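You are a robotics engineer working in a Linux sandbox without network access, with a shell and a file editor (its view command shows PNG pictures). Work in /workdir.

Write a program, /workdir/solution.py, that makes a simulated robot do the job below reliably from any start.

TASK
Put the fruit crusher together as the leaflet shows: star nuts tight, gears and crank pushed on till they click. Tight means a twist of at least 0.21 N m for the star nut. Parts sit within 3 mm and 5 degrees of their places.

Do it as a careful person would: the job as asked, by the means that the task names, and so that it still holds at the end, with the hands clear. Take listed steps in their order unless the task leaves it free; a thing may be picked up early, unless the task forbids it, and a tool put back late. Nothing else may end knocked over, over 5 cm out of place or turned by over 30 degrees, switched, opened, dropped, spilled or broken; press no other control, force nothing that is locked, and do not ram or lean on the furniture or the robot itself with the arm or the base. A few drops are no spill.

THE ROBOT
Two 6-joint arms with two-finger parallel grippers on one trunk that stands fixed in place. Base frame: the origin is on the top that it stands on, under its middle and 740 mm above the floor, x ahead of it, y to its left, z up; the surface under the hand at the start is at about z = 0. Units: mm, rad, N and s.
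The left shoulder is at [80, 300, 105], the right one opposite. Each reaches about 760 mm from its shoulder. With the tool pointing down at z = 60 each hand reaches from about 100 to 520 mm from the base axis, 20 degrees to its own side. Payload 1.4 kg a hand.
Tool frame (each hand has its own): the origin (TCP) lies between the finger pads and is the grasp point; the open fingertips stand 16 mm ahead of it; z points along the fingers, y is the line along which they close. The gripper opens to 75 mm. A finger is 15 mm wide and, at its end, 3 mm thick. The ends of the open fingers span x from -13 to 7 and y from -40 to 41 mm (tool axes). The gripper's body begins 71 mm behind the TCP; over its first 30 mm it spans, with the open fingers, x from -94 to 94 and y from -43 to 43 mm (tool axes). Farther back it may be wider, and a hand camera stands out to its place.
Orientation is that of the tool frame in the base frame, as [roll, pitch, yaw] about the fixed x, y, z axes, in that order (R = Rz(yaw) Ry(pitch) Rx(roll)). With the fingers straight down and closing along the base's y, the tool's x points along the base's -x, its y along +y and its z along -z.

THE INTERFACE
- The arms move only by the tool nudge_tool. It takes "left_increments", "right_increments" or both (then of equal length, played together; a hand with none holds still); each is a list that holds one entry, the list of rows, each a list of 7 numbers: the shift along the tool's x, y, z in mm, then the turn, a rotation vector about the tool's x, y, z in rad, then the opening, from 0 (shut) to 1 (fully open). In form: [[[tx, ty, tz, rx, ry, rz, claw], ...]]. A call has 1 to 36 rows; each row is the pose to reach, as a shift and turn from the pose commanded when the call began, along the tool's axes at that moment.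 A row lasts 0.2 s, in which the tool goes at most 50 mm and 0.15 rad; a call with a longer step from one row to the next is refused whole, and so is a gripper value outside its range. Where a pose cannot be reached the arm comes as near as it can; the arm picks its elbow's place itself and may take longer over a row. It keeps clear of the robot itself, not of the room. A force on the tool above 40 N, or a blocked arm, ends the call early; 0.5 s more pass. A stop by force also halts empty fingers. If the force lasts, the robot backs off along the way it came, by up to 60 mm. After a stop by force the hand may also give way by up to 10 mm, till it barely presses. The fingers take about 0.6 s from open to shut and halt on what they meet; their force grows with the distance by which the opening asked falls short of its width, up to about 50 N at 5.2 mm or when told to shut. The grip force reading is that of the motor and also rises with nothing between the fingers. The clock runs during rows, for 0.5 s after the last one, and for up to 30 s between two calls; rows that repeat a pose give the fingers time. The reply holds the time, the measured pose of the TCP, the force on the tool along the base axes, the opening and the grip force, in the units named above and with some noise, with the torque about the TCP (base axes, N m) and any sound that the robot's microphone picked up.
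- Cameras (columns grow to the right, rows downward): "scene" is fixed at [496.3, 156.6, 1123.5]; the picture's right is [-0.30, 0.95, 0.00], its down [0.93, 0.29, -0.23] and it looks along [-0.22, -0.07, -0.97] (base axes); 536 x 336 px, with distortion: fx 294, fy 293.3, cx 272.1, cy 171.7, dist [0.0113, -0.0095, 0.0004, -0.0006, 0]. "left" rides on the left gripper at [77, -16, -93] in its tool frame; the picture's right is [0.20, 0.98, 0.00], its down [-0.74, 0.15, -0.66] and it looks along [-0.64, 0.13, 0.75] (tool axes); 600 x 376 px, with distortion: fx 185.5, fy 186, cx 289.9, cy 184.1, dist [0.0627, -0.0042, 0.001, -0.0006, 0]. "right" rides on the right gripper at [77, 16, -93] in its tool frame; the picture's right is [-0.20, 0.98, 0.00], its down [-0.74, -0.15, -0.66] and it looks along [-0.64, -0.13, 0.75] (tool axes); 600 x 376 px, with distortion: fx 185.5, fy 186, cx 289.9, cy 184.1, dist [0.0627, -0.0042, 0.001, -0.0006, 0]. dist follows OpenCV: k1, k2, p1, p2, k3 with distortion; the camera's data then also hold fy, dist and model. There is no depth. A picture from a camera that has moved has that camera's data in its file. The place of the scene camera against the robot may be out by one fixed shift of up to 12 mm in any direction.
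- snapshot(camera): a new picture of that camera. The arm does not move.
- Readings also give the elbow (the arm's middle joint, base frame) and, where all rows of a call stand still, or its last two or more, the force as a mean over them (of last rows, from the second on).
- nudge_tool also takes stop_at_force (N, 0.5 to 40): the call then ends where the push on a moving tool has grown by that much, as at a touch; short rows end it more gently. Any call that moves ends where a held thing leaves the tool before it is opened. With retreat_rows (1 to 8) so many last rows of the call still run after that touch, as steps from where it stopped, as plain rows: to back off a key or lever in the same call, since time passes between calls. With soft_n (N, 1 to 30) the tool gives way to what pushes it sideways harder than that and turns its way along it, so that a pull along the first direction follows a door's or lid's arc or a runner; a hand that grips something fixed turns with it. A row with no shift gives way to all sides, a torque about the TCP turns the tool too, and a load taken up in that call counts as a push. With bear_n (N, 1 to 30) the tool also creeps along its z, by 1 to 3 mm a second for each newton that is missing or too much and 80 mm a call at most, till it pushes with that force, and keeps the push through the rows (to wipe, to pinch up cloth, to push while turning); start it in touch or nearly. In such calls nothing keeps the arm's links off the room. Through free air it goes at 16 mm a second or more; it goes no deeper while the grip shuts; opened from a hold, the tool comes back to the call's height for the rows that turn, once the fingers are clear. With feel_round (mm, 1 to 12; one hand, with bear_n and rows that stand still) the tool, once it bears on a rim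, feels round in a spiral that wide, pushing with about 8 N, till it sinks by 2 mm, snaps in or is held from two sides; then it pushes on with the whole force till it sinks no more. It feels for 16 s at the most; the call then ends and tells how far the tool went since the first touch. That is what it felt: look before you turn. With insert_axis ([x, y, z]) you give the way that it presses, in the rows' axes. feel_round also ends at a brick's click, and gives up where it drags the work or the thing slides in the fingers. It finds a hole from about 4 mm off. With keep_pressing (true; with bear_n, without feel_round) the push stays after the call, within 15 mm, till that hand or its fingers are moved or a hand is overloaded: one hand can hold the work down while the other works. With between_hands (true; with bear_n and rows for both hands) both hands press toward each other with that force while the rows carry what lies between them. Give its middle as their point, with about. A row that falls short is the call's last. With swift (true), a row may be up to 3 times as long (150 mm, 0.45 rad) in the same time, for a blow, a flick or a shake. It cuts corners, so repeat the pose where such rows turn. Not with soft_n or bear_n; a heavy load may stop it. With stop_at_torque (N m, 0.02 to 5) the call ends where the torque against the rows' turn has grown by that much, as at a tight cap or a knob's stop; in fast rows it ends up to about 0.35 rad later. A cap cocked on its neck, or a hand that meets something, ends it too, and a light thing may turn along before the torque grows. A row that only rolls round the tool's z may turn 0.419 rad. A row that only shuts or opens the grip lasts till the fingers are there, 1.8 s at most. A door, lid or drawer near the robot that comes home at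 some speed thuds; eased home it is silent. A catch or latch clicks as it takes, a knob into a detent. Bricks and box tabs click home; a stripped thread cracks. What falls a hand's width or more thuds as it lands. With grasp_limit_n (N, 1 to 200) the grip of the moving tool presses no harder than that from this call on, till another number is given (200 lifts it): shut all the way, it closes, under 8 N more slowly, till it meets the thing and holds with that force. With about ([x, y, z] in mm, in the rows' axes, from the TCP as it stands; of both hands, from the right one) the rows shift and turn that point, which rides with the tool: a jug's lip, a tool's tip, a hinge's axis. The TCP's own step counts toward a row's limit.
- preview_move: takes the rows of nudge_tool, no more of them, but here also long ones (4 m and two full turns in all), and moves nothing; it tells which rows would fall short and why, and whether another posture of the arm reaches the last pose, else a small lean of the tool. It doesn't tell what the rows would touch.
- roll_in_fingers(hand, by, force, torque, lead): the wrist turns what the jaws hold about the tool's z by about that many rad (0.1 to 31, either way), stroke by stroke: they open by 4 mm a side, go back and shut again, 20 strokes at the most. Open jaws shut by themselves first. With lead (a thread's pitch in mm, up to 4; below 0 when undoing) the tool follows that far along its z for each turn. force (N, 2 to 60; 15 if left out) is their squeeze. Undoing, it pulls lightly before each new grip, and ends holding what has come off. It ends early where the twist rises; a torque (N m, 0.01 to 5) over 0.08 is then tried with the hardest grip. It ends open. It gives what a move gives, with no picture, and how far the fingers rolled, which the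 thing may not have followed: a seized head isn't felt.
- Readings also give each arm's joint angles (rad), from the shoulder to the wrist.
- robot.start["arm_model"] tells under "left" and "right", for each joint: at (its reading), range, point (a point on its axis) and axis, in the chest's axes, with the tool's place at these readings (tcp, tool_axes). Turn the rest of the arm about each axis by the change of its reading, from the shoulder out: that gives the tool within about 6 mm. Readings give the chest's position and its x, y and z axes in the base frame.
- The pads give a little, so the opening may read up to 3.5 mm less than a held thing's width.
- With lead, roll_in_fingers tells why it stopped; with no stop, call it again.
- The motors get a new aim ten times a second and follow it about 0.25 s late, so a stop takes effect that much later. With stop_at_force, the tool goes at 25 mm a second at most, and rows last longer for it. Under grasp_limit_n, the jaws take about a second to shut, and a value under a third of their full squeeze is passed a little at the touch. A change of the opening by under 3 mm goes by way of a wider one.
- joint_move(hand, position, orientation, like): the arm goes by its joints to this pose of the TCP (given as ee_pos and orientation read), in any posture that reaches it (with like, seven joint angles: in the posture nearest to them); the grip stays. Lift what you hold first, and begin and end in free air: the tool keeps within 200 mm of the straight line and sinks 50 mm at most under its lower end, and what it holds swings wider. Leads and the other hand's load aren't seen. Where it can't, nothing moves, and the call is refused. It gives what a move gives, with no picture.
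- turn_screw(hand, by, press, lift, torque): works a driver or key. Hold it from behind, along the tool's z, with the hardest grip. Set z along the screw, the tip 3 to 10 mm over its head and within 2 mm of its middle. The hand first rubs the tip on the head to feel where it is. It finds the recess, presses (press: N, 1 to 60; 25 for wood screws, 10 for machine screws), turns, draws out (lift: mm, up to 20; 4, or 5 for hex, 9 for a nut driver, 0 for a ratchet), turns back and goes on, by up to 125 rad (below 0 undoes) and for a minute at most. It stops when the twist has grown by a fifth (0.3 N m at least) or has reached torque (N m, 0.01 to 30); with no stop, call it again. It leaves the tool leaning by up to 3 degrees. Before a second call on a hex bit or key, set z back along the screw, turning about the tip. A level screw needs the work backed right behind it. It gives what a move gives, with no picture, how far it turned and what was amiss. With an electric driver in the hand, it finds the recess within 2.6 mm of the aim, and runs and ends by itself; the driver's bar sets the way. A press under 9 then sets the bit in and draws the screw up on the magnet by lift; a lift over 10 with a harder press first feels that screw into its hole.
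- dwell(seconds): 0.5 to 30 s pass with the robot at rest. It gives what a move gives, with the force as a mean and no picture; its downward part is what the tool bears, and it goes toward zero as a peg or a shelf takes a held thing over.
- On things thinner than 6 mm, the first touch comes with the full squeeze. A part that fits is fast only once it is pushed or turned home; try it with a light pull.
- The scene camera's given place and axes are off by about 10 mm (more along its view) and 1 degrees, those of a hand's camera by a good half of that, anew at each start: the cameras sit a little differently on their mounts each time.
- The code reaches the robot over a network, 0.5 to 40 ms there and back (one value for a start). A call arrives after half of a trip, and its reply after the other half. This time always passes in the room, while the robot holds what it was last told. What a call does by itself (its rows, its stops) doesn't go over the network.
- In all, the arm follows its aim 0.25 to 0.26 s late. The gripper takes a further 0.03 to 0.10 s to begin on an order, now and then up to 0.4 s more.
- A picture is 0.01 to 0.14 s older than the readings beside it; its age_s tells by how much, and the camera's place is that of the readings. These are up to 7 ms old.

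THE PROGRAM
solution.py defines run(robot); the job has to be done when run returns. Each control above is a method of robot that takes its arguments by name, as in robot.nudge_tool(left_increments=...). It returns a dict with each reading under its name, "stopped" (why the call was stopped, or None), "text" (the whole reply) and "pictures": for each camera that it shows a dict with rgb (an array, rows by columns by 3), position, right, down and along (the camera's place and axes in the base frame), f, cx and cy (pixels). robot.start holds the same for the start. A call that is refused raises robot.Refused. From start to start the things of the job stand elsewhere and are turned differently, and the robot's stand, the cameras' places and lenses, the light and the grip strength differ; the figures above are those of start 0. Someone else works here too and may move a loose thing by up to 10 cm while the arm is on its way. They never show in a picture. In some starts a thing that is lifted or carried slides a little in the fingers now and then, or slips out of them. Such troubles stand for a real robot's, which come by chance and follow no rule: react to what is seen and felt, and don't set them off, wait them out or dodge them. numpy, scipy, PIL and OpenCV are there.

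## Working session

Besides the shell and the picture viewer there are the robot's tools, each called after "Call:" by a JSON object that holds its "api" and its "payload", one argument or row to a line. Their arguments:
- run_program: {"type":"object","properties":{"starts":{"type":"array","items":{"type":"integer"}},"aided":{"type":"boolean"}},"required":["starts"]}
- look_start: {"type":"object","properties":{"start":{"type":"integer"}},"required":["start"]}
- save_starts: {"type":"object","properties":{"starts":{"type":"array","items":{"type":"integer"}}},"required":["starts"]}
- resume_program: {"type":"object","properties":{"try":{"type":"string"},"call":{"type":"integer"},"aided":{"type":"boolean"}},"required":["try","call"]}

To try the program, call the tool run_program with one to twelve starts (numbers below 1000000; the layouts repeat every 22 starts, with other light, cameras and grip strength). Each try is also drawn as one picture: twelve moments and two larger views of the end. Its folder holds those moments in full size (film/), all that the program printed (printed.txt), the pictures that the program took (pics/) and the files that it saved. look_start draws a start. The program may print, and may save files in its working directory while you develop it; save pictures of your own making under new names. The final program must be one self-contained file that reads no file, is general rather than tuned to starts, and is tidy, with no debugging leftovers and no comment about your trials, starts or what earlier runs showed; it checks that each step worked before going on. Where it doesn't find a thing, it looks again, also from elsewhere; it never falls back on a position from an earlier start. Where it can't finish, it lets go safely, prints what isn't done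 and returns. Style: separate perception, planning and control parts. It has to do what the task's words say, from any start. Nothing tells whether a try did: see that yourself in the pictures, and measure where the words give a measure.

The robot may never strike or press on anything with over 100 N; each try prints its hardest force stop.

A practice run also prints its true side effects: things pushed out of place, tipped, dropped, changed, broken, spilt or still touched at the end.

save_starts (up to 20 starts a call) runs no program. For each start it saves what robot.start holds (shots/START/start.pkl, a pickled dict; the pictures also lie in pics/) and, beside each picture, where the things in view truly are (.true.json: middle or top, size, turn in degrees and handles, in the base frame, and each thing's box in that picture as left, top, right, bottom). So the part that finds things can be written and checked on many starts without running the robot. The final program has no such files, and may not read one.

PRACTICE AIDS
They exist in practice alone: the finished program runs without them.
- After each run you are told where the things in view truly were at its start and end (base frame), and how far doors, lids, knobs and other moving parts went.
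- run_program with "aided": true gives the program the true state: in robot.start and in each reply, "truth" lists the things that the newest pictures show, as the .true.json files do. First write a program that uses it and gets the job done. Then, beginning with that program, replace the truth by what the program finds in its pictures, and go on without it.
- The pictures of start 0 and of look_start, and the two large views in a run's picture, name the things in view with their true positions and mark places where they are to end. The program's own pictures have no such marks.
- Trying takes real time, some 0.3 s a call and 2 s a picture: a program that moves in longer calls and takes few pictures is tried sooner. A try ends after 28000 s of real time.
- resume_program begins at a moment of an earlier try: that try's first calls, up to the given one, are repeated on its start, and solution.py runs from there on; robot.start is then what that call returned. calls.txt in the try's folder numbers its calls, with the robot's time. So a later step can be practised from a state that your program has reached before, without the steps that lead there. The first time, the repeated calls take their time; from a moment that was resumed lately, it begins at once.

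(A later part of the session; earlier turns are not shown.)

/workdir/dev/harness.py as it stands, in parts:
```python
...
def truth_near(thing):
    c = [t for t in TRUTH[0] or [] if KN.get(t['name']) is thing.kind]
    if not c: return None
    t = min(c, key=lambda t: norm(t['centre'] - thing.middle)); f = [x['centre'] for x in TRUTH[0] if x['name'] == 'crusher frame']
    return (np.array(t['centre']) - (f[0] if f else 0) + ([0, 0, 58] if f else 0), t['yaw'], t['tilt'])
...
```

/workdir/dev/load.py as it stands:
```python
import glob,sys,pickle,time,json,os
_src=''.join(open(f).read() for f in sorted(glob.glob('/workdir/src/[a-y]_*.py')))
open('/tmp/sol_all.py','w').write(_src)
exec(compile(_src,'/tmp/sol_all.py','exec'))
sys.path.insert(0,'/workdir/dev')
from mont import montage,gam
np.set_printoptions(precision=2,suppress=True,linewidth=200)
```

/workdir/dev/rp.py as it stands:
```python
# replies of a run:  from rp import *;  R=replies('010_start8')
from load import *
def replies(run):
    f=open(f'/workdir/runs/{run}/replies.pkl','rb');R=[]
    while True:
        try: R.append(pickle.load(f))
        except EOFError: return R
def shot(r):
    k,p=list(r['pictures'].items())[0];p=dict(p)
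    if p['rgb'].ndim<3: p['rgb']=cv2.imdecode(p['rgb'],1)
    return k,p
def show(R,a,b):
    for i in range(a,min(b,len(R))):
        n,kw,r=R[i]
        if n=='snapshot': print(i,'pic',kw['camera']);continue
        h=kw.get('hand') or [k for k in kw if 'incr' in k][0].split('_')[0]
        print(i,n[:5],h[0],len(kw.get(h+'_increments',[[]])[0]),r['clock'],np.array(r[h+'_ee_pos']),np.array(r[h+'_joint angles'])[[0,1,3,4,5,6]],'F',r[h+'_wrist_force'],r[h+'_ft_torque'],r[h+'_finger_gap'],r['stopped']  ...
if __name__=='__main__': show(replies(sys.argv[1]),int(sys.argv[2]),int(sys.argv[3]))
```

```bash
cd /workdir/dev; export OMP_NUM_THREADS=1; python rp.py 013_start10 617 626 | cut -c1-200; grep -av "frame e" ../runs/013_start10/log.txt | cut -c1-170 | grep -a -B14 -A6 -m1 "is not where it was"; python - <<'E'
from rp import *
R=replies('013_start10');last=None
for i,(n,kw,r) in enumerate(R[:700]):
    for t in r.get('truth') or []:
        if t['name']=='crusher frame':
            k=(tuple(t['centre']),t['yaw'])
            if k!=last: print(i,k,end='; ')
            last=k
E
```

```text
617 pic left
618 nudge l 5 1284.7 [267.8 -39.6 158.4] [ 1.22  0.14  1.66  0.8   1.92 -0.49] F [3.3, -8.0, 2.0] [0.12, 0.16, -0.05] 39.0 
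619 pic left
620 nudge l 2 1286.8 [267.4 -38.7 158.1] [ 1.22  0.14  1.66  0.81  1.92 -0.5 ] F [1.2, -2.1, -2.0] [-0.09, 0.01, 0.04] 39.0 
621 nudge l 2 1287.7 [267.3 -38.6 158.2] [ 1.22  0.14  1.66  0.81  1.92 -0.5 ] F [1.0, -1.1, -2.6] [-0.15, -0.04, 0.05] 39.0 
622 nudge l 2 1288.6 [267.2 -38.6 158.2] [ 1.22  0.14  1.66  0.81  1.92 -0.5 ] F [1.6, -0.9, -2.0] [-0.1, 0.0, 0.0] 39.0 
623 nudge l 10 1291.2 [273.8 -39.  152.8] [ 1.21  0.13  1.7   0.74  1.95 -0.52] F [-1.8, 2.0, 0.7] [0.22, -0.01, 0.1] 39.0 
624 nudge l 3 1297.0 [282.4 -41.4 136.6] [ 1.21  0.14  1.79  0.62  1.99 -0.56] F [0.1, 0.3, 0.0] [0.08, -0.04, 0.07] 39.0 stopped in row 3 (left hand): it sank and bears again, or is held from two sid
625 nudge l 7 1298.9 [280.5 -42.7 134.9] [ 1.22  0.14  1.8   0.6   1.99 -0.55] F [0.5, 1.9, 5.2] [0.46, -0.08, -0.25] 39.0 
1034.6  align [-0.2 -0.7 39.4] [-0.1  0.3 -0.2] F [3.3 1.7 1.4] gap 16.6 (array([ 18., -58., 126.]), 89.0, 1)
1036.8  push 27.299999999999997 1 2 [-0.2 -0.8 35.2] [ 0.1 -0.1 -0.3] F [4.5 2.4 7.1] gap 16.6 (array([ 18., -58., 126.]), 89.0, 1)
1049.4    #459 nudge_tool: stopped in row 3 (right hand): it sank and bears again, or is held from two sides; the commanded pose is now the measured one the right tool we
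1049.4  feel [ 4.5  0.3 14.8] [ 0.3 -1.9 -1.2] F [ 0.4 -0.9 -0.8] gap 16.6 (array([ 18., -58., 126.]), 89.0, 1)
1049.4  enter [ 4.5  0.3 14.8] [ 0.3 -1.9 -1.2] F [ 0.4 -0.9 -0.8] gap 16.6 (array([ 18., -58., 126.]), 89.0, 1)
1050.9  push -2.0 5 [ 4.2  1.4 11. ] [ 0.5 -1.9 -0.3] F [ 1.4  1.  11.2] gap 16.6 (array([ 18., -58., 126.]), 89.0, 1)
1051.9  bring_home [ 5.1  0.5 11.8] [ 0.5 -2.1 -0.5] F [-0.2 -0.7 -1.5] gap 16.6 (array([ 18., -58., 126.]), 89.0, 1)
1054.7    p116 bearing e0.90 t0.64 sh0.60 len252 d [ 2.5  0.2 -0.2] [-1.1  1.4  0.3]  
1054.7  release [ 1.4 -0.1  0.4] [-1.   1.2  0.2] F [-0.1 -0.1 -2.2] gap 25.4 (array([ 21., -56.,  87.]), 89.0, 0)
1054.7 STATE 3 call 464
1054.7 == bearing right lies [ 282. -438.   29.] grip [ 0.  0. -1.] [-5.  0. 24.] rest [ 457.5 -343.9   36. ] [ 0.  0. -1.] 9.3
1063.9    p117 bearing e0.79 t0.86 sh0.33 len138 d [ 3.8  1.8 -0.2] [ 0.  0. -0.]  
1064.9    settle 2.4 in 1
1066.2    p118 bearing e0.80 t0.93 sh0.07 len34 d [ 0.2 -0.3  0.1] [-0.   0.   0.3]  UNSEEN
1066.2 !! SETBACK the bearing is not where it was advance:2215 > take:2374 > take:2035 > reach:2026 > watch:2007 Missing the bearing is not where it was
1067.0 aided find {'name': 'bearing', 'centre': [285.0, -437.0, 29.0], 'size': [17.0, 26.0, 34.0], 'yaw': -86.0, 'tilt': 0, 'foot_top_z': [12.0, 46.0]}
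1067.0 == bearing right lies [ 285. -437.   29.] grip [ 0.  0. -1.] [-5.  0. 24.] rest [ 457.5 -343.9   36. ] [ 0.  0. -1.] 9.3
1071.0    p120 bearing e0.76 t0.83 sh0.32 len124 d [ 0.   0.4 -0.1] [ 0.   0.1 -0.3]  
1071.0    settle 1.1 in 0
1072.4    p121 bearing e0.89 t0.91 sh0.05 len24 d [ 0.3 -0.2  0.1] [-0.   0.   0.5]  UNSEEN
1072.4 !! SETBACK the bearing is not where it was advance:2215 > take:2374 > take:2035 > reach:2026 > watch:2007 Missing the bearing is not where it was
0 ((290.0, -40.0, 70.0), 90.0); 130 ((291.0, -40.0, 70.0), 90.0); 162 ((292.0, -40.0, 70.0), 90.0); 185 ((292.0, -39.0, 70.0), 90.0); 195 ((293.0, -39.0, 70.0), 90.0); 224 ((294.0, -39.0, 70.0), 90.0); 231 ((294.0, -39.0, 70.0), 89.0); 243 ((295.0, -39.0, 70.0), 89.0); 271 ((296.0, -39.0, 70.0), 89.0); 299 ((297.0, -39.0, 70.0), 89.0); 332 ((298.0, -39.0, 70.0), 89.0); 361 ((299.0, -38.0, 70.0), 89.0); 391 ((300.0, -38.0, 70.0), 89.0); 699 ((300.0, -37.0, 70.0), 89.0); 
```

```bash
cd /workdir; wc -l src/*.py dev/*.py; ls runs | tail -30
```

```text
   151 src/a_geometry.py
   183 src/b_solids.py
   127 src/c_models.py
   189 src/d_kinds.py
    88 src/e_kinematics.py
   149 src/f_belief.py
    87 src/g_world.py
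   250 src/h_pictures.py
   101 src/i_eyes.py
   108 src/j_finding.py
   122 src/k_space.py
   225 src/l_plans.py
   160 src/m_arms.py
   127 src/n_handling.py
    91 src/o_mounting.py
     6 src/p_scout.py
    59 src/q_job.py
     5 dev/build.py
     7 dev/cache.py
    16 dev/crops.py
     4 dev/ed.py
    27 dev/ex1.py
    31 dev/ex2.py
    39 dev/ex3.py
    45 dev/ex4.py
    18 dev/f1.py
     9 dev/f2.py
    14 dev/f3.py
    44 dev/f4.py
    12 dev/f5.py
    55 dev/f6.py
    61 dev/f7.py
    16 dev/g1.py
    23 dev/g2.py
     9 dev/g3.py
    18 dev/g4.py
    16 dev/g5.py
    40 dev/g6.py
     7 dev/g7.py
    49 dev/h1.py
   134 dev/harness.py
    42 dev/kin.py
    24 dev/leaf.py
     7 dev/load.py
    42 dev/mock.py
    29 dev/mock0.py
    16 dev/mont.py
    26 dev/n1.py
   129 dev/old_solids.py
     8 dev/ov.py
    21 dev/p1.py
    21 dev/p2.py
    13 dev/q1.py
    16 dev/q2.py
    14 dev/q3.py
     7 dev/q4.py
    28 dev/replay.py
    18 dev/rp.py
    13 dev/sheet.py
    88 dev/survey_lib.py
    32 dev/t1.py
     7 dev/t2.py
    26 dev/t3.py
    15 dev/t4.py
     9 dev/t5.py
    26 dev/t6.py
     9 dev/t7.py
    20 dev/t8.py
    13 dev/tri.py
     6 dev/v.py
   100 dev/vis0.py
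    22 dev/worlds.py
    40 dev/x1.py
     6 dev/x2.py
    13 dev/x3.py
     8 dev/z.py
  3836 total
006_start12
006_start13
006_start17
007_start12
007_start13
007_start17
008_start12
008_start13
008_start17
008_start34
008_start35
008_start39
009_start12
009_start13
009_start5
009_start8
010_start10
010_start12
010_start13
010_start5
010_start7
010_start8
011_start6
012_start8
013_start10
013_start12
013_start13
013_start5
013_start7
013_start8
```

```bash
cd /workdir; cat src/a_geometry.py src/b_solids.py src/c_models.py
```

```text
"""Assembles the fruit crusher: dish, bearings, rollers, hopper, star nuts, gears, crank."""
import functools
import itertools
import math
from dataclasses import dataclass, field

import cv2
import numpy as np
from scipy.sparse.csgraph import dijkstra
from scipy.spatial.transform import Rotation

cv2.setNumThreads(1)

# ======================================================================
# Geometry: poses are 4 x 4 matrices, lengths are mm, angles are rad
# ======================================================================

X, Y, Z = np.eye(3)
PI = math.pi
DEG = PI / 180


def unit(v):
    v = np.asarray(v, float)
    return v / np.maximum(np.linalg.norm(v, axis=-1, keepdims=True), 1e-12)


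def norm(v):
    return float(np.linalg.norm(v))


def wrap(angle, period=2 * PI):
    return (angle + period / 2) % period - period / 2


def pose(rotation=None, position=(0, 0, 0)):
    t = np.eye(4)
    if rotation is not None:
        t[:3, :3] = rotation
    t[:3, 3] = position
    return t


def shift(x=0.0, y=0.0, z=0.0):
    return pose(None, (x, y, z))


def turn(vector):
    return pose(cv2.Rodrigues(np.asarray(vector, float))[0])


def turn_about(axis, angles):
    """Turns about axis number 0, 1 or 2: one pose for each of the angles."""
    i, j = (axis + 1) % 3, (axis + 2) % 3
    t = np.zeros(np.shape(angles) + (4, 4))
    t[..., axis, axis] = t[..., 3, 3] = 1
    t[..., i, i] = t[..., j, j] = np.cos(angles)
    t[..., j, i] = np.sin(angles)
    t[..., i, j] = -t[..., j, i]
    return t


rot_x, rot_y, rot_z = (functools.partial(turn_about, axis) for axis in range(3))


def inverse(t):
    return np.linalg.inv(t)


def apply(t, points):
    """The points, moved by a pose or by each of a stack of poses."""
    points = np.asarray(points, float)
    offset = t[..., :3, 3] if points.ndim == 1 else t[..., None, :3, 3]
    return points @ np.swapaxes(t[..., :3, :3], -1, -2) + offset


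def rotation_vector(t):
    r = t[:3, :3]
    v = np.array([r[2, 1] - r[1, 2], r[0, 2] - r[2, 0], r[1, 0] - r[0, 1]]) / 2
    sine, cosine = math.sqrt(v @ v), (r[0, 0] + r[1, 1] + r[2, 2] - 1) / 2
    if cosine < -0.9:
        return Rotation.from_matrix(r).as_rotvec()
    return v * (math.atan2(sine, cosine) / sine if sine > 1e-9 else 1.0)


def from_twist(v):
    """The pose that is shifted by v[:3] and turned by the rotation vector v[3:]."""
    t = turn(v[3:])
    t[:3, 3] = v[:3]
    return t


def to_twist(t):
    return np.concatenate([t[:3, 3], rotation_vector(t)])


def adjoint(t):
    """Carries small twists from the axes of t into the axes that t is given in."""
    r, (x, y, z) = t[:3, :3], t[:3, 3]
    a = np.zeros((6, 6))
    a[:3, :3] = a[3:, 3:] = r
    a[:3, 3:] = np.array([[0, -z, y], [z, 0, -x], [-y, x, 0]]) @ r
    return a


def difference(a, b):
    """Distance and angle between two poses."""
    v = to_twist(inverse(a) @ b)
    return norm(v[:3]), norm(v[3:])


def between(a, b, fraction):
    return a @ from_twist(to_twist(inverse(a) @ b) * fraction)


def moved(t, offset):
    """The pose t (or a stack of them), shifted along the axes that it is given in."""
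    t = t.copy()
    t[..., :3, 3] += offset
    return t


def turned(t, vector, about):
    """The pose t, turned by a rotation vector about a point."""
    return shift(*about) @ turn(vector) @ shift(*-np.asarray(about)) @ t


def axes_pose(z, x, position=(0, 0, 0)):
    """The pose with this z axis whose x axis is nearest to x."""
    z = unit(z)
    x = unit(np.asarray(x, float) - z * np.dot(x, z))
    return pose(np.column_stack([x, np.cross(z, x), z]), position)


def heading(angle):
    return np.array([math.cos(angle), math.sin(angle), 0.0])


def yaw_of(v):
    return math.atan2(v[1], v[0])


def angle_between(a, b):
    return math.acos(np.clip(unit(a) @ unit(b), -1, 1))


def turn_onto(a, b):
    """The shortest rotation vector that takes direction a to direction b."""
    return unit(np.cross(a, b)) * angle_between(a, b)


# ======================================================================
# Shapes: every thing is a union of convex solids
# ======================================================================

class Solid:
    """The convex solid between two polygons with equally many corners.

    A smooth one shows no edges along its side; crispness weighs its edges in a fit.
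    """

    def __init__(self, first, second, tint=None, smooth=False, crispness=1.0):
        a, b, n = np.array(first, float), np.array(second, float), len(first)
        self.first, self.second, self.tint, self.crispness = a, b, tint, crispness
        self.corners = np.vstack([a, b])
        a_next, b_next = np.roll(a, -1, 0), np.roll(b, -1, 0)
        normals = unit(np.vstack([np.cross(b_next - a, b - a_next),
                                  np.cross(a - a[0], a_next - a[0]).sum(0),
                                  np.cross(b - b[0], b_next - b[0]).sum(0)]))
        middles = np.vstack([(a + a_next + b + b_next) / 4, a.mean(0), b.mean(0)])
        self.normals = normals * np.sign(((middles - self.corners.mean(0)) * normals).sum(1))[:, None]
        self.offsets = (self.normals * middles).sum(1)
        side = np.arange(n)
        self.starts, self.ends = np.vstack([a, b, a]), np.vstack([a_next, b_next, b])
        self.faces = np.vstack([np.c_[side, side * 0 + n], np.c_[side, side * 0 + n + 1], np.c_[side, side - 1] % n])
        self.sharp = np.r_[np.ones(2 * n, bool), np.full(n, not smooth)]

    def skin(self, spacing):
        """Points all over the surface, no farther apart than spacing."""
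        def patch(p, q, r, s):
            u = np.linspace(0, 1, int(max(norm(q - p), norm(s - r)) / spacing) + 2)[:, None, None]
            v = np.linspace(0, 1, int(max(norm(r - p), norm(s - q)) / spacing) + 2)[:, None]
            return ((p + u * (q - p)) * (1 - v) + (r + u * (s - r)) * v).reshape(-1, 3)

        a, b = self.first, self.second
        sides = [patch(a[i - 1], a[i], b[i - 1], b[i]) for i in range(len(a))]
        caps = [patch(c[i], c[i + 1], c[-1 - i], c[-2 - i]) for c in (a, b) for i in range((len(a) - 1) // 2)]
        return np.vstack(sides + caps)


def prism(outline, z0, z1, top=None, **look):
    top = outline if top is None else top
    return Solid(np.c_[outline, np.full(len(outline), z0)], np.c_[top, np.full(len(top), z1)], **look)


def rectangle(x0, x1, y0, y1):
    return np.array([[x0, y0], [x1, y0], [x1, y1], [x0, y1]], float)


def rounded(half_x, half_y, radius):
    return np.array([np.array([sx * (half_x - radius), sy * (half_y - radius)]) + radius * heading(a)[:2]
                     for k, (sx, sy) in enumerate(((1, 1), (-1, 1), (-1, -1), (1, -1)))
                     for a in (k + np.array([0, 0.5, 1])) * PI / 2])


def box(x0, x1, y0, y1, z0, z1, **look):
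    return prism(rectangle(x0, x1, y0, y1), z0, z1, **look)


def circle(radius, corners):
    a = np.arange(corners) * 2 * PI / corners
    return 2 * radius / (1 + math.cos(PI / corners)) * np.c_[np.cos(a), np.sin(a)]


def cylinder(radius, z0, z1, top_radius=None, at=(0, 0), corners=16, **look):
    return prism(circle(radius, corners) + at, z0, z1, circle(top_radius or radius, corners) + at,
                 smooth=True, **look)


def walls(inner, outer, z0, z1, inner_top=None, outer_top=None, **look):
    """The solids that fill the space between two closed outlines."""
    inner_top = inner if inner_top is None else inner_top
    outer_top = outer if outer_top is None else outer_top
    return [prism([inner[i - 1], inner[i], outer[i], outer[i - 1]], z0, z1,
                  [inner_top[i - 1], inner_top[i], outer_top[i], outer_top[i - 1]], **look)
            for i in range(len(inner))]


@dataclass
class Edges:
    """Points along edges, with the normals of the two faces that meet at each."""
    points: np.ndarray
    directions: np.ndarray
    normals: np.ndarray
    lengths: np.ndarray
    sharp: np.ndarray
    crispness: np.ndarray
    tints: np.ndarray

    def __getitem__(self, which):
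        return Edges(*(values[which] for values in vars(self).values()))

    @staticmethod
    def joined(parts):
        return Edges(*(np.concatenate(values) for values in zip(*(vars(p).values() for p in parts))))

    @staticmethod
    def of_solid(solid, spacing):
        spans = solid.ends - solid.starts
        lengths = np.linalg.norm(spans, axis=1)
        counts = np.maximum(np.round(lengths / spacing), 1).astype(int)
        edge = np.repeat(np.arange(len(spans)), counts)
        fraction = np.concatenate([(np.arange(n) + 0.5) / n for n in counts])
        return Edges(solid.starts[edge] + fraction[:, None] * spans[edge], unit(spans)[edge],
                     solid.normals[solid.faces][edge], (lengths / counts)[edge], solid.sharp[edge],
                     np.full(len(edge), solid.crispness), np.full(len(edge), TINTS.index(solid.tint)))

    @staticmethod
    def of_hole(x, y, z, radius, facing):
        """The rim of a hole in a face that looks along +z or -z."""
        a = np.arange(16) * PI / 8
        return Edges(np.c_[x + radius * np.cos(a), y + radius * np.sin(a), np.full(16, z)],
                     np.c_[-np.sin(a), np.cos(a), 0 * a], np.tile(facing * Z, (16, 2, 1)),
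                     np.full(16, radius * PI / 8), np.ones(16, bool), np.ones(16), np.zeros(16, int))


TINTS = [None, "green", "brass", "white", "black", "red", "grey", "board"]


class Shape:
    """Solids and holes, with edge points for fitting and skin points for clearance."""

    def __init__(self, solids, spacing, holes=()):
        self.solids, self.spacing, self.holes = solids, spacing, holes
        self.corners = np.vstack([s.corners for s in solids])
        self.low, self.high = self.corners.min(0), self.corners.max(0)
        self.middle = (self.low + self.high) / 2
        self.radius = np.linalg.norm(self.corners - self.middle, axis=1).max()
        self.planes = [np.array([np.c_[s.normals, -s.offsets] for s in solids if len(s.normals) == n], np.float32)
                       for n in sorted({len(s.normals) for s in solids})]

    def _distances(self, points):
        """For each solid, a lower bound of each point's distance to it; below zero inside."""
        columns = np.vstack([points.T, np.ones(len(points))]).astype(np.float32)
        return np.vstack([(planes.reshape(-1, 4) @ columns).reshape(*planes.shape[:2], -1).max(1)
                          for planes in self.planes])

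    def outside_by(self, points):
        return self._distances(points).min(0)

    def edges(self):
        """All edges but those that are buried, or are only a seam in a flat face."""
        edges = Edges.joined([Edges.of_solid(s, self.spacing) for s in self.solids])
        first, across = edges.normals[:, 0], np.cross(edges.directions, edges.normals[:, 0])
        filled = sum(self.outside_by(edges.points + 0.2 * (math.cos(a) * first + math.sin(a) * across)) < 1e-3
                     for a in (np.arange(16) + 0.5) * PI / 8)
        alone = (self._distances(edges.points) < 0.05).sum(0) == 1
        creases = edges[(filled < 15) & (alone | (np.abs(filled - 8) > 1))]
        return Edges.joined([creases] + [Edges.of_hole(*hole) for hole in self.holes])

    @functools.cache
    def skin(self, spacing):
        """Points all over the outside, about that far apart."""
        points = np.vstack([self.corners] + [s.skin(spacing) for s in self.solids])
        points = points[self.outside_by(points) > -0.1]
        return points[np.unique(np.floor(points / (0.7 * spacing)), axis=0, return_index=True)[1]]

    def hides(self, eye, points, margin):
        """Which points lie behind the shape, grown by margin, as seen from the eye."""
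        rays = points - eye
        along = np.clip(rays @ (self.middle - eye) / (rays * rays).sum(1), 0, 1)
        near = np.linalg.norm(eye + along[:, None] * rays - self.middle, axis=1) < self.radius + 2 * abs(margin)
        if near.any():
            columns, hit = rays[near].T.astype(np.float32), False
            for planes in self.planes:
                rate = (planes[..., :3].reshape(-1, 3) @ columns).reshape(*planes.shape[:2], -1) + np.float32(1e-7)
                crossing = (margin - planes @ np.append(eye, 1)).astype(np.float32)[..., None] / rate
                enters = np.where(rate < 0, crossing, 0).max(1)
                leaves = np.where(rate > 0, crossing, 1).min(1)
                hit = hit | (np.maximum(enters, 0) < np.minimum(leaves, 1)).any(0)
            near[near] = hit
        return near

    def edges_seen_from(self, eye):
        """The edges that are in sight, and which of them lie on an outline."""
        edges = self.edges
        facing = np.einsum("nkj,nj->nk", edges.normals, eye - edges.points) > 0
        outline = facing[:, 0] != facing[:, 1]
        index = np.flatnonzero(outline | (edges.sharp & facing[:, 0]))
        index = index[~self.hides(eye, edges.points[index], -0.08)]
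        return edges[index], outline[index]


# ======================================================================
# Models of the crusher's parts and of the hands
# ======================================================================

BOARD_TOP = 12.0
WALL_MIDDLE, WALL_TOP, SLOT_FLOOR, SLOT_X = 56.15, 104.3, 69.0, 22.0
STUD_X, STUD_TOP, AXLE_HEIGHT, PLATE = 95.0, 116.0, 82.0, 2.0
COLLAR, SHORT_END, LONG_END = 68.0, 88.0, 107.0
SIGNS = (1, -1)


def span(sign, a, b):
    return sorted((sign * a, sign * b))


def frame_shape():
    """x runs along the frame, y toward the side of the gears."""
    solids = [box(-108, 108, -75, 75, 0, 7, tint="green")]
    for s in SIGNS:
        y = span(s, 50.3, 62)
        solids += [box(-105.3, 105.3, *y, 7, SLOT_FLOOR, tint="green"),
                   box(*span(s, 85, 105.3), -50.3, 50.3, 94, WALL_TOP, tint="green"),
                   box(*span(s, 68.5, 72.5), -50.3, 50.3, 7, 13, tint="green"),
                   cylinder(3.15, WALL_TOP, STUD_TOP, at=(s * STUD_X, 0), corners=12)]
        solids += [box(*x, *y, SLOT_FLOOR, WALL_TOP, tint="green")
                   for x in ((-105.3, -32.65), (-11.35, 11.35), (32.65, 105.3))]
    return Shape(solids, 3.0)


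def board_shape():
    """The origin lies in the middle of the top. The far edge does not stand out from the table's rim."""
    shape = Shape([box(-165, 165, -430, 430, -BOARD_TOP, 0, tint="board")], 8.0)
    shape.edges = shape.edges[shape.edges.points[:, 0] < 160]
    return shape


def dish_shape():
    solids = walls(rounded(59.7, 40, 3.5), rounded(62.2, 42.5, 6), 0, 36, rounded(62.5, 43.5, 3.5),
                   rounded(65, 46, 6), tint="white", smooth=True)
    return Shape(solids + [prism(rounded(59.7, 40, 3.5), 0, 2.5, tint="white", smooth=True, crispness=0.2)], 2.5)


def bearing_shape():
    """x runs through the fork, z up along its prongs."""
    solids = [box(-8.6, 8.6, -5.4, 5.4, 0, 8, tint="brass")]
    for s in SIGNS:
        prong = [(s * 5.4, 0), (s * 10, 0), (s * 10, 34), (s * 7.8, 34), (s * 5.4, 31)]
        solids.append(Solid([(-8.6, y, z) for y, z in prong], [(8.6, y, z) for y, z in prong], tint="brass"))
        solids += [box(*span(k, 6.5, 8.6), *span(s, 10, 13.1), 0, 34, tint="brass") for k in SIGNS]
    return Shape(solids, 1.2)


def roller_shape(tint, end):
    """z runs from the middle toward the drive end."""
    return Shape([cylinder(19.8, -46.5, 46.5, corners=24, tint=tint, crispness=0.6),
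                  cylinder(5, -67, -46.5, corners=12), cylinder(5, 46.5, end, corners=12),
                  cylinder(6.7, COLLAR - 2, COLLAR, corners=12, crispness=0.3)], 1.6)


def hopper_shape():
    def outline(x, y):
        return rectangle(-x, x, -y, y)

    throat = outline(33.8, 43.5)
    solids = walls(throat, outline(107, 61.6), 0, PLATE, tint="grey")
    solids += walls(throat, outline(36.3, 46), PLATE, 68, outline(53.8, 65.7), outline(56.3, 68.2), tint="grey")
    return Shape(solids, 3.0, [(s * STUD_X, 0, PLATE, 4.5, 1) for s in SIGNS])


def nut_shape():
    """The origin lies at the mouth of the thread; a lobe points along x."""
    lobes = [cylinder(5.5, 10.7, 23, at=9.5 * heading(k * PI / 3)[:2], corners=12, tint="black") for k in range(6)]
    return Shape([cylinder(9.2, 0, 10.7, tint="brass"), cylinder(13.3, 10.7, 23, corners=12, tint="black")] + lobes,
                 1.2, [(0, 0, 0, 3.3, -1)])


def gear_shape(tint):
    """The origin lies at the mouth of the bore on the flat side; z points to the hub."""
    return Shape([cylinder(21.8, 0, 8, corners=24, tint=tint, crispness=0.5), cylinder(11, 8, 20, tint=tint)],
                 1.3, [(0, 0, 20, 5.2, 1), (0, 0, 0, 5.2, -1)])


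def crank_shape():
    """The origin lies at the mouth of the bore; x points along the arm, z along the handle."""
    handle = [cylinder(r0, z0, z1, r1, at=(58, 0)) for r0, z0, z1, r1 in
              ((7, 23.5, 30, 9.5), (9.5, 30, 56, 9.5), (9.5, 56, 62, 6))]
    arm = prism(rounded(38.2, 8.9, 2.5) + (28.8, 0), 16.5, 23.5, tint="red", smooth=True)
    return Shape([cylinder(10, 0, 16.5), arm] + handle, 1.4, [(0, 0, 0, 5.2, -1)])


def finger_solids(sign, gap):
    """One finger in the tool's axes, from rows of: z, far edge, inner face, outer face."""
    rows = ((16, -3.6, -0.4, 2.9), (4, -17.3, 0.3, 5.0), (-5, -25.5, 0.8, 6.5), (-12, -31.7, 1.2, 8.3),
            (-35, -52, 2.5, 17.9), (-60.7, -76, 3.9, 28.6), (-71, -76, 3.9, 28.6))
    cuts = [[(x, sign * (gap / 2 + y), z) for x, y in ((far, inner), (5.8, inner), (5.8, outer), (far, outer))]
            for z, far, inner, outer in rows]
    return [Solid(a, b, tint="black") for a, b in zip(cuts, cuts[1:])]


def open_fingers_shape():
    """Both fingers, fully open, with only the edges that the hand's own camera sees well."""
    shape = Shape(finger_solids(1, FULL_GAP) + finger_solids(-1, FULL_GAP), 1.5)
    edges = Edges.joined([Edges.of_solid(s, 1.5) for s in shape.solids])
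    x, z = edges.points[:, 0], edges.points[:, 2]
    shape.edges = edges[((np.abs(edges.directions[:, 2]) > 0.3) | (z > 15.9)) & (z > np.where(x > 0, -60, -35))]
    return shape


def palm_shape():
    return Shape([box(-94, 6, -46, 46, -100, -71), box(-76, 6, -40, 40, -71, -66),
                  cylinder(34, -170, -100, at=(-44, 0), corners=8)], 5.0)


def camera_shape(side):
    stalk = Solid([(-12, y, z) for y, z in rectangle(-5, 5, -120, -110)],
                  [(80, y - 16 * side, z) for y, z in rectangle(-5, 5, -113, -103)])
    return Shape([stalk, cylinder(21, -122, -80, at=(85, -17 * side), corners=8)], 4.0)


FULL_GAP = 75.0
FINGERS = [Shape(finger_solids(s, 0), 1.6) for s in SIGNS]
PALM = palm_shape()
BLOCK = Shape([box(92, 118, 337, 363, 0, 14)], 3.0)
LINK_SHAPES = {1: Shape([box(-38, 38, -45, 45, -35, 300)], 20.0), 2: Shape([box(-95, -15, -38, 38, 0, 280)], 20.0),
               3: Shape([box(-80, 35, -38, 38, 10, 110)], 20.0)}
```

```bash
cd /workdir; cat src/d_kinds.py src/e_kinematics.py
```

```text
# ======================================================================
# The kinds of parts: how each may lie, and how it may be held
# ======================================================================

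PAD = np.array([(5.8, 0, 16), (-3.6, 0, 16), (-17.3, 0, 4), (-31.7, 0, -12), (5.8, 0, -12)])
PAD_MIDDLE = np.array([-4, 0, 5])


@dataclass
class Grip:
    """The tool's pose in a part's axes; only some grips are fit for mounting the part.

    leeway is by how much the hand may seem to graze things with it.
    """
    tool: np.ndarray
    width: float
    cost: float
    mounts: bool
    leeway: float = 0.0


def grid(xs, ys, zs):
    return np.stack(np.meshgrid(xs, ys, zs, indexing="ij"), -1).reshape(-1, 3).astype(float)


def pinches(patch, across, width, down, degrees, fences=(), mounts=True, cost=0.0):
    """Grips that close along across and cover the patch as well as the fences allow.

    The fingers come along down, turned about across by each of the degrees. A fence (n, d) keeps them at n.p >= d.
    """
    middle, offsets = patch.mean(0), grid(np.arange(-18, 6), 0, np.arange(-6, 19))
    grips = []
    for sign, angle in itertools.product(SIGNS, degrees):
        axes = turn(unit(across) * angle * DEG) @ axes_pose(down, np.cross(sign * np.asarray(across), down))
        x, _, z = np.moveaxis((patch - middle) @ axes[:3, :3] + offsets[:, None], -1, 0)
        inside = np.min([5.8 - x, 16 - z, 0.66 * (x + 3.6) + 0.75 * (16 - z), z + 12], axis=0)
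        misses = 1 - np.clip(inside / 2.5, 0, 1).mean(1) + 0.004 * np.linalg.norm(offsets - PAD_MIDDLE, axis=1)
        corners = middle + (PAD - offsets[:, None]) @ axes[:3, :3].T
        for normal, least in fences:
            misses[(corners @ normal).min(1) < least] = 9
        best = misses.argmin()
        if misses[best] < 0.7:
            grips.append(Grip(moved(axes, middle) @ shift(*-offsets[best]), width, cost + 4 * misses[best], mounts))
    return grips


def wall_pinches(rim, outward, slope, depth, places):
    """Grips on a thin wall that leans outward by slope, at places along its rim."""
    along, down = np.cross(Z, outward), -unit(Z + math.tan(slope) * outward)
    patch = rim + grid((-6, 0, 6), np.linspace(2, depth, 4), 0)[:, :2] @ np.array([along, down])
    return [grip for place in places
            for grip in pinches(patch + place * along, np.cross(down, along), 2.5, down, range(-30, 31, 15),
                                [(-down, -down @ rim - depth - 5)], cost=abs(place) / 60)]


@dataclass(eq=False)
class Kind:
    """What is known of a thing beforehand. The first of its rests is the one that it is put down in."""
    name: str
    shape: Shape
    tint: str = None
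    symmetry: int = 1
    rests: tuple = (np.eye(4),)
    grips: list = ()
    weight: float = 0.3
    teeter: float = 0.0

    @property
    def small(self):
        return self.shape.radius < 40

    @property
    def patch_area(self):
        """The least and the most of the ground that the thing's tint may cover in a picture."""
        x, y, z = np.sort(self.shape.high - self.shape.low)
        return (0.1 if self.tint in ("grey", "red") else 0.2) * y * z, 3.5 * (x + y) * z

    @property
    def patch_offset(self):
        """How far that patch's middle may lie from the thing's, as a share of its radius."""
        return 0.8 if self.tint == "grey" else 0.45

    @property
    def round(self):
        return self.symmetry > 12

    @property
    def symmetries(self):
        return rot_z(np.arange(self.symmetry) * 2 * PI / self.symmetry)

    def standing(self, rotation, x, y, z):
        """The pose with this rotation in which the thing's middle is over x, y and its foot at z."""
        middle, foot = apply(rotation, self.shape.middle), apply(rotation, self.shape.corners)[:, 2].min()
        return moved(rotation, (x - middle[0], y - middle[1], z - foot))

    def at_rest(self, placed, z):
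        """The pose in which the thing comes to rest when it is let go on a level surface."""
        ups = placed[:3, :3] @ np.array([(rest @ s)[2, :3] for rest in self.rests for s in self.symmetries]).T
        rotation = turn(turn_onto(ups[:, ups[2].argmax()], Z)) @ pose(placed[:3, :3])
        return self.standing(rotation, *apply(placed, self.shape.middle)[:2], z)


def steps(first, last):
    return np.arange(first, last + 1, 7.5)


def bearing_kind():
    faces, flanges = grid(0, (-8, 8), (16, 21, 26, 31)), grid((-7.5, 7.5), 0, (8, 14, 20, 26))
    grips = (pinches(faces, X, 17.2, -Z, steps(-45, 45), [(Z, 4)])
             + pinches(grid(0, (-8, 8), (8, 14, 20, 26)), X, 17.2, -Z, steps(-90, -30), [(Z, 3), (Y, -10.5)], cost=0.3)
             + pinches(flanges + 6 * Z, Y, 26.2, -Z, steps(-30, 30), [(Z, 5)], mounts=False)
             + pinches(flanges, Y, 26.2, -Z, steps(30, 90), [(Z, 3), (X, -6.3)], mounts=False))
    return Kind("bearing", bearing_shape(), "brass", 2, (np.eye(4), rot_y(PI / 2), rot_x(PI / 2), rot_x(PI)),
                grips, 0.6, 14 * DEG)


def roller_kind(tint, end):
    grips = [grip for depth in (2.5, 5.5)
             for grip in pinches(grid(0, (-depth, depth), (-2, 3, 8)), X, 39.6, -Y, range(-45, 46, 15),
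                                 [(Y, -depth - 5)], cost=1.5 / depth)]
    return Kind(tint + " roller", roller_shape(tint, end), tint, 36, (rot_x(PI / 2),), grips, 2.0)


def nut_kind():
    flats, lobes = grid((-4.75, 4.75), 0, (13, 16, 19, 22)), grid(0, (-2, 2), (13, 16, 19, 22))
    grips = (pinches(flats, Y, 27.5, -Z, steps(-45, 45), [(Z, 4)])
             + pinches(flats, Y, 27.5, -Z, range(-45, 46, 15), [(Z, 14.5)])
             + pinches(lobes, X, 30, -Z, steps(-90, -30), [(Z, 2.5), (Y, -11)], mounts=False)
             + pinches(lobes, X, 30, -Z, steps(-150, -90), [(-Z, -20.5), (Y, -11)], mounts=False))
    return Kind("star nut", nut_shape(), "black", 6, (np.eye(4), rot_x(92 * DEG), rot_x(69 * DEG), rot_x(PI)),
                grips, 0.3, 20 * DEG)


def gear_kind(tint):
    grips = pinches(grid(0, (-2, 2), (11, 13, 15, 17, 19)), X, 22, -Z, steps(0, 60), [(Z, 9.3)])
    return Kind(tint + " gear", gear_shape(tint), tint, 24, (np.eye(4), rot_x(PI)), grips, 0.2)


def crank_kind():
    grips = pinches(grid((-2, 2), 0, (7, 10, 13, 16)), Y, 20, -Z, steps(-75, 0), [(Z, 2.5)])
    for sign in SIGNS:
        grips += pinches(grid(58, (-2, 2), (36, 42, 48, 54)), X, 19, -Z, sign * steps(30, 90),
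                         [(Z, 26), (-sign * Y, -7.3)], mounts=False)
    return Kind("crank", crank_shape(), "red", 1, (rot_y(14 * DEG), rot_x(PI / 2), rot_x(-PI / 2)),
                grips, 0.5, 14 * DEG)


BOARD = Kind("board", board_shape())
FRAME = Kind("frame", frame_shape(), "green", 2)
DISH = Kind("pulp dish", dish_shape(), "white", 2, weight=0.8,
            grips=wall_pinches(np.array([63.7, 0, 36]), X, 4.5 * DEG, 9, (-15, 0, 15)))
HOPPER = Kind("hopper", hopper_shape(), "grey", 2, weight=2.5,
              grips=wall_pinches(np.array([55, 0, 68]), X, 16.9 * DEG, 19, (0,))
              + wall_pinches(np.array([0, 67, 68]), Y, 18.6 * DEG, 19, (0,)))
BEARING, NUT, CRANK = bearing_kind(), nut_kind(), crank_kind()
WHITE_ROLLER, BLACK_ROLLER = roller_kind("white", LONG_END), roller_kind("black", SHORT_END)
WHITE_GEAR, BLACK_GEAR = gear_kind("white"), gear_kind("black")


@dataclass(eq=False)
class Seat:
    """Where a part belongs, in the frame's axes; it gets there from travel away, along -outward."""
    name: str
    kind: Kind
    local: np.ndarray
    outward: np.ndarray
    travel: float
    part: object = None

    @property
    def clicks(self):
        return self.outward[1] > 0.5


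def leaflet():
    """The seats, in the leaflet's order."""
    level = rot_x(-PI / 2)
    seats = [Seat("pulp dish", DISH, shift(z=7), Z, WALL_TOP - 7)]
    seats += [Seat("bearing", BEARING, shift(x * SLOT_X, y * WALL_MIDDLE, SLOT_FLOOR) @ rot_z(PI / 2),
                   Z, WALL_TOP - SLOT_FLOOR) for y in SIGNS for x in SIGNS]
    seats += [Seat(kind.name, kind, shift(x * SLOT_X, 0, AXLE_HEIGHT) @ level, Z, 40)
              for x, kind in ((1, WHITE_ROLLER), (-1, BLACK_ROLLER))]
    seats += [Seat("hopper", HOPPER, shift(z=WALL_TOP), Z, STUD_TOP - WALL_TOP)]
    seats += [Seat("star nut", NUT, shift(x * STUD_X, 0, WALL_TOP + PLATE), Z, STUD_TOP - WALL_TOP - PLATE)
              for x in (-1, 1)]
    seats += [Seat(kind.name, kind, shift(x * SLOT_X, COLLAR, AXLE_HEIGHT) @ level, Y, end - COLLAR)
              for x, kind, end in ((1, WHITE_GEAR, LONG_END), (-1, BLACK_GEAR, SHORT_END))]
    return seats + [Seat("crank", CRANK, shift(SLOT_X, COLLAR + 20, AXLE_HEIGHT) @ level @ rot_z(PI / 2),
                         Y, LONG_END - COLLAR - 20)]
# ======================================================================
# The arms' kinematics
# ======================================================================

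SIDES = {"left": 1.0, "right": -1.0}
JOINT_LOW = np.array([-2.583, -1.536, 0.035, -1.536, 0.035, -2.059])
JOINT_HIGH = np.array([3.019, 2.059, 3.054, 1.536, 3.107, 2.059])
UPPER_ARM, FOREARM, WRIST = np.array([0, 0, 264.0]), np.array([-60, 0, 245.0]), np.array([0, 0, 74.0])
SHOULDER_OUT, TOOL_OUT = 20.0, np.array([44, 0, 166.3])
LINK_MASSES = ((1, (0, 0, 132), 1.24), (2, (-50, 0, 125), 0.85), (3, (-40, 0, 50), 0.46),
               (4, (0, 0, 0), 0.35), (5, (5, 0, 75), 0.75))
LINK_BALLS = ((1, (0, 0, 130)), (1, (0, 0, 200)), (1, (0, 0, 264)), (2, (-45, 0, 60)), (2, (-55, 0, 120)),
              (2, (-60, 0, 180)), (2, (-60, 0, 245)), (3, (-40, 0, 70)), (4, (0, 0, 0)))
LINK_RADIUS = 42.0


def arm_foot(side):
    return np.array([60, 300 * side, 105.0])


def link_poses(side, q):
    """The six links' poses for joint angles q, or for each of a stack of them."""
    q = np.asarray(q)
    steps = ((arm_foot(side), rot_z(-side * q[..., 0])), (SHOULDER_OUT * X, rot_y(q[..., 1])),
             (UPPER_ARM, rot_y(q[..., 2])), (FOREARM, rot_y(q[..., 3])),
             (WRIST, rot_x(-side * (q[..., 4] - PI / 2))), (0, rot_z(-side * q[..., 5])))
    return list(itertools.accumulate((moved(rotation, offset) for offset, rotation in steps), np.matmul))


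def forward(side, q):
    return link_poses(side, q)[5] @ shift(*TOOL_OUT)


def joint_screws(side, q):
    """Each joint's motion as a twist about the origin, in a column."""
    links = link_poses(side, q)
    axes = np.array([link[:3, :3] @ axis for link, axis in zip(links, (-side * Z, Y, Y, Y, -side * X, -side * Z))])
    return np.hstack([np.cross([link[:3, 3] for link in links], axes), axes]).T


def tool_jacobian(side, q):
    """The TCP's shift and turn for each joint's motion, in a column."""
    return adjoint(shift(*-forward(side, q)[:3, 3])) @ joint_screws(side, q)


def gravity_torques(side, q):
    """What the arm's weight does at each joint, in N m."""
    links, screws, torques = link_poses(side, q), joint_screws(side, q), np.zeros(6)
    for link, middle, mass in LINK_MASSES:
        x, y, _ = apply(links[link], middle)
        torques[:link + 1] += (9.81e-3 * mass * np.array([0, 0, -1, -y, x, 0]) @ screws)[:link + 1]
    return torques


def backward(side, tool):
    """The joint angles for a tool pose, or for a stack of them; NaN where the arm is too short."""
    wrist = tool[..., :3, 3] - tool[..., :3, :3] @ TOOL_OUT - arm_foot(side)
    swing = np.arctan2(wrist[..., 1], wrist[..., 0])
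    rest = rot_z(-swing) @ tool
    pitch = wrap(np.arctan2(rest[..., 0, 2], rest[..., 2, 2]) - 2.1) + 2.1
    rest = rot_y(-pitch) @ rest
    yaw = np.arctan2(-rest[..., 1, 2], rest[..., 2, 2])
    rest = rot_x(-yaw) @ rest
    roll = np.arctan2(rest[..., 1, 0], rest[..., 0, 0])
    out = np.hypot(wrist[..., 0], wrist[..., 1]) - SHOULDER_OUT - WRIST[2] * np.sin(pitch)
    up = wrist[..., 2] - WRIST[2] * np.cos(pitch)
    upper, fore = norm(UPPER_ARM), norm(FOREARM)
    cosine = (out ** 2 + up ** 2 - upper ** 2 - fore ** 2) / (2 * upper * fore)
    bend = np.arccos(np.where(np.abs(cosine) <= 1, cosine, np.nan))
    shoulder = np.arctan2(out, up) - np.arctan2(fore * np.sin(bend), upper + fore * np.cos(bend))
    elbow = bend + math.atan2(-FOREARM[0], FOREARM[2])
    return np.stack([-side * swing, shoulder, elbow, pitch - shoulder - elbow, PI / 2 - side * yaw, -side * roll], -1)


WORK_LOW = np.maximum(JOINT_LOW, [-2.2, -1.2, 0.55, -9, 0.2, -9])
WORK_HIGH = np.minimum(JOINT_HIGH, [1.9, 9, 2.75, 9, 2.95, 9])


def joint_room(q):
    """How far the joints are from the ends of their useful ranges; below zero if out of reach."""
    return np.nan_to_num(np.minimum(q - WORK_LOW, WORK_HIGH - q).min(-1), nan=-9.0)


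def camera_mount(side):
    along = np.array([-0.6428, 0.1332 * side, 0.7544])
    return axes_pose(along, (0.2029 * side, 0.9792, 0), (77.4, -16 * side, -94))
```

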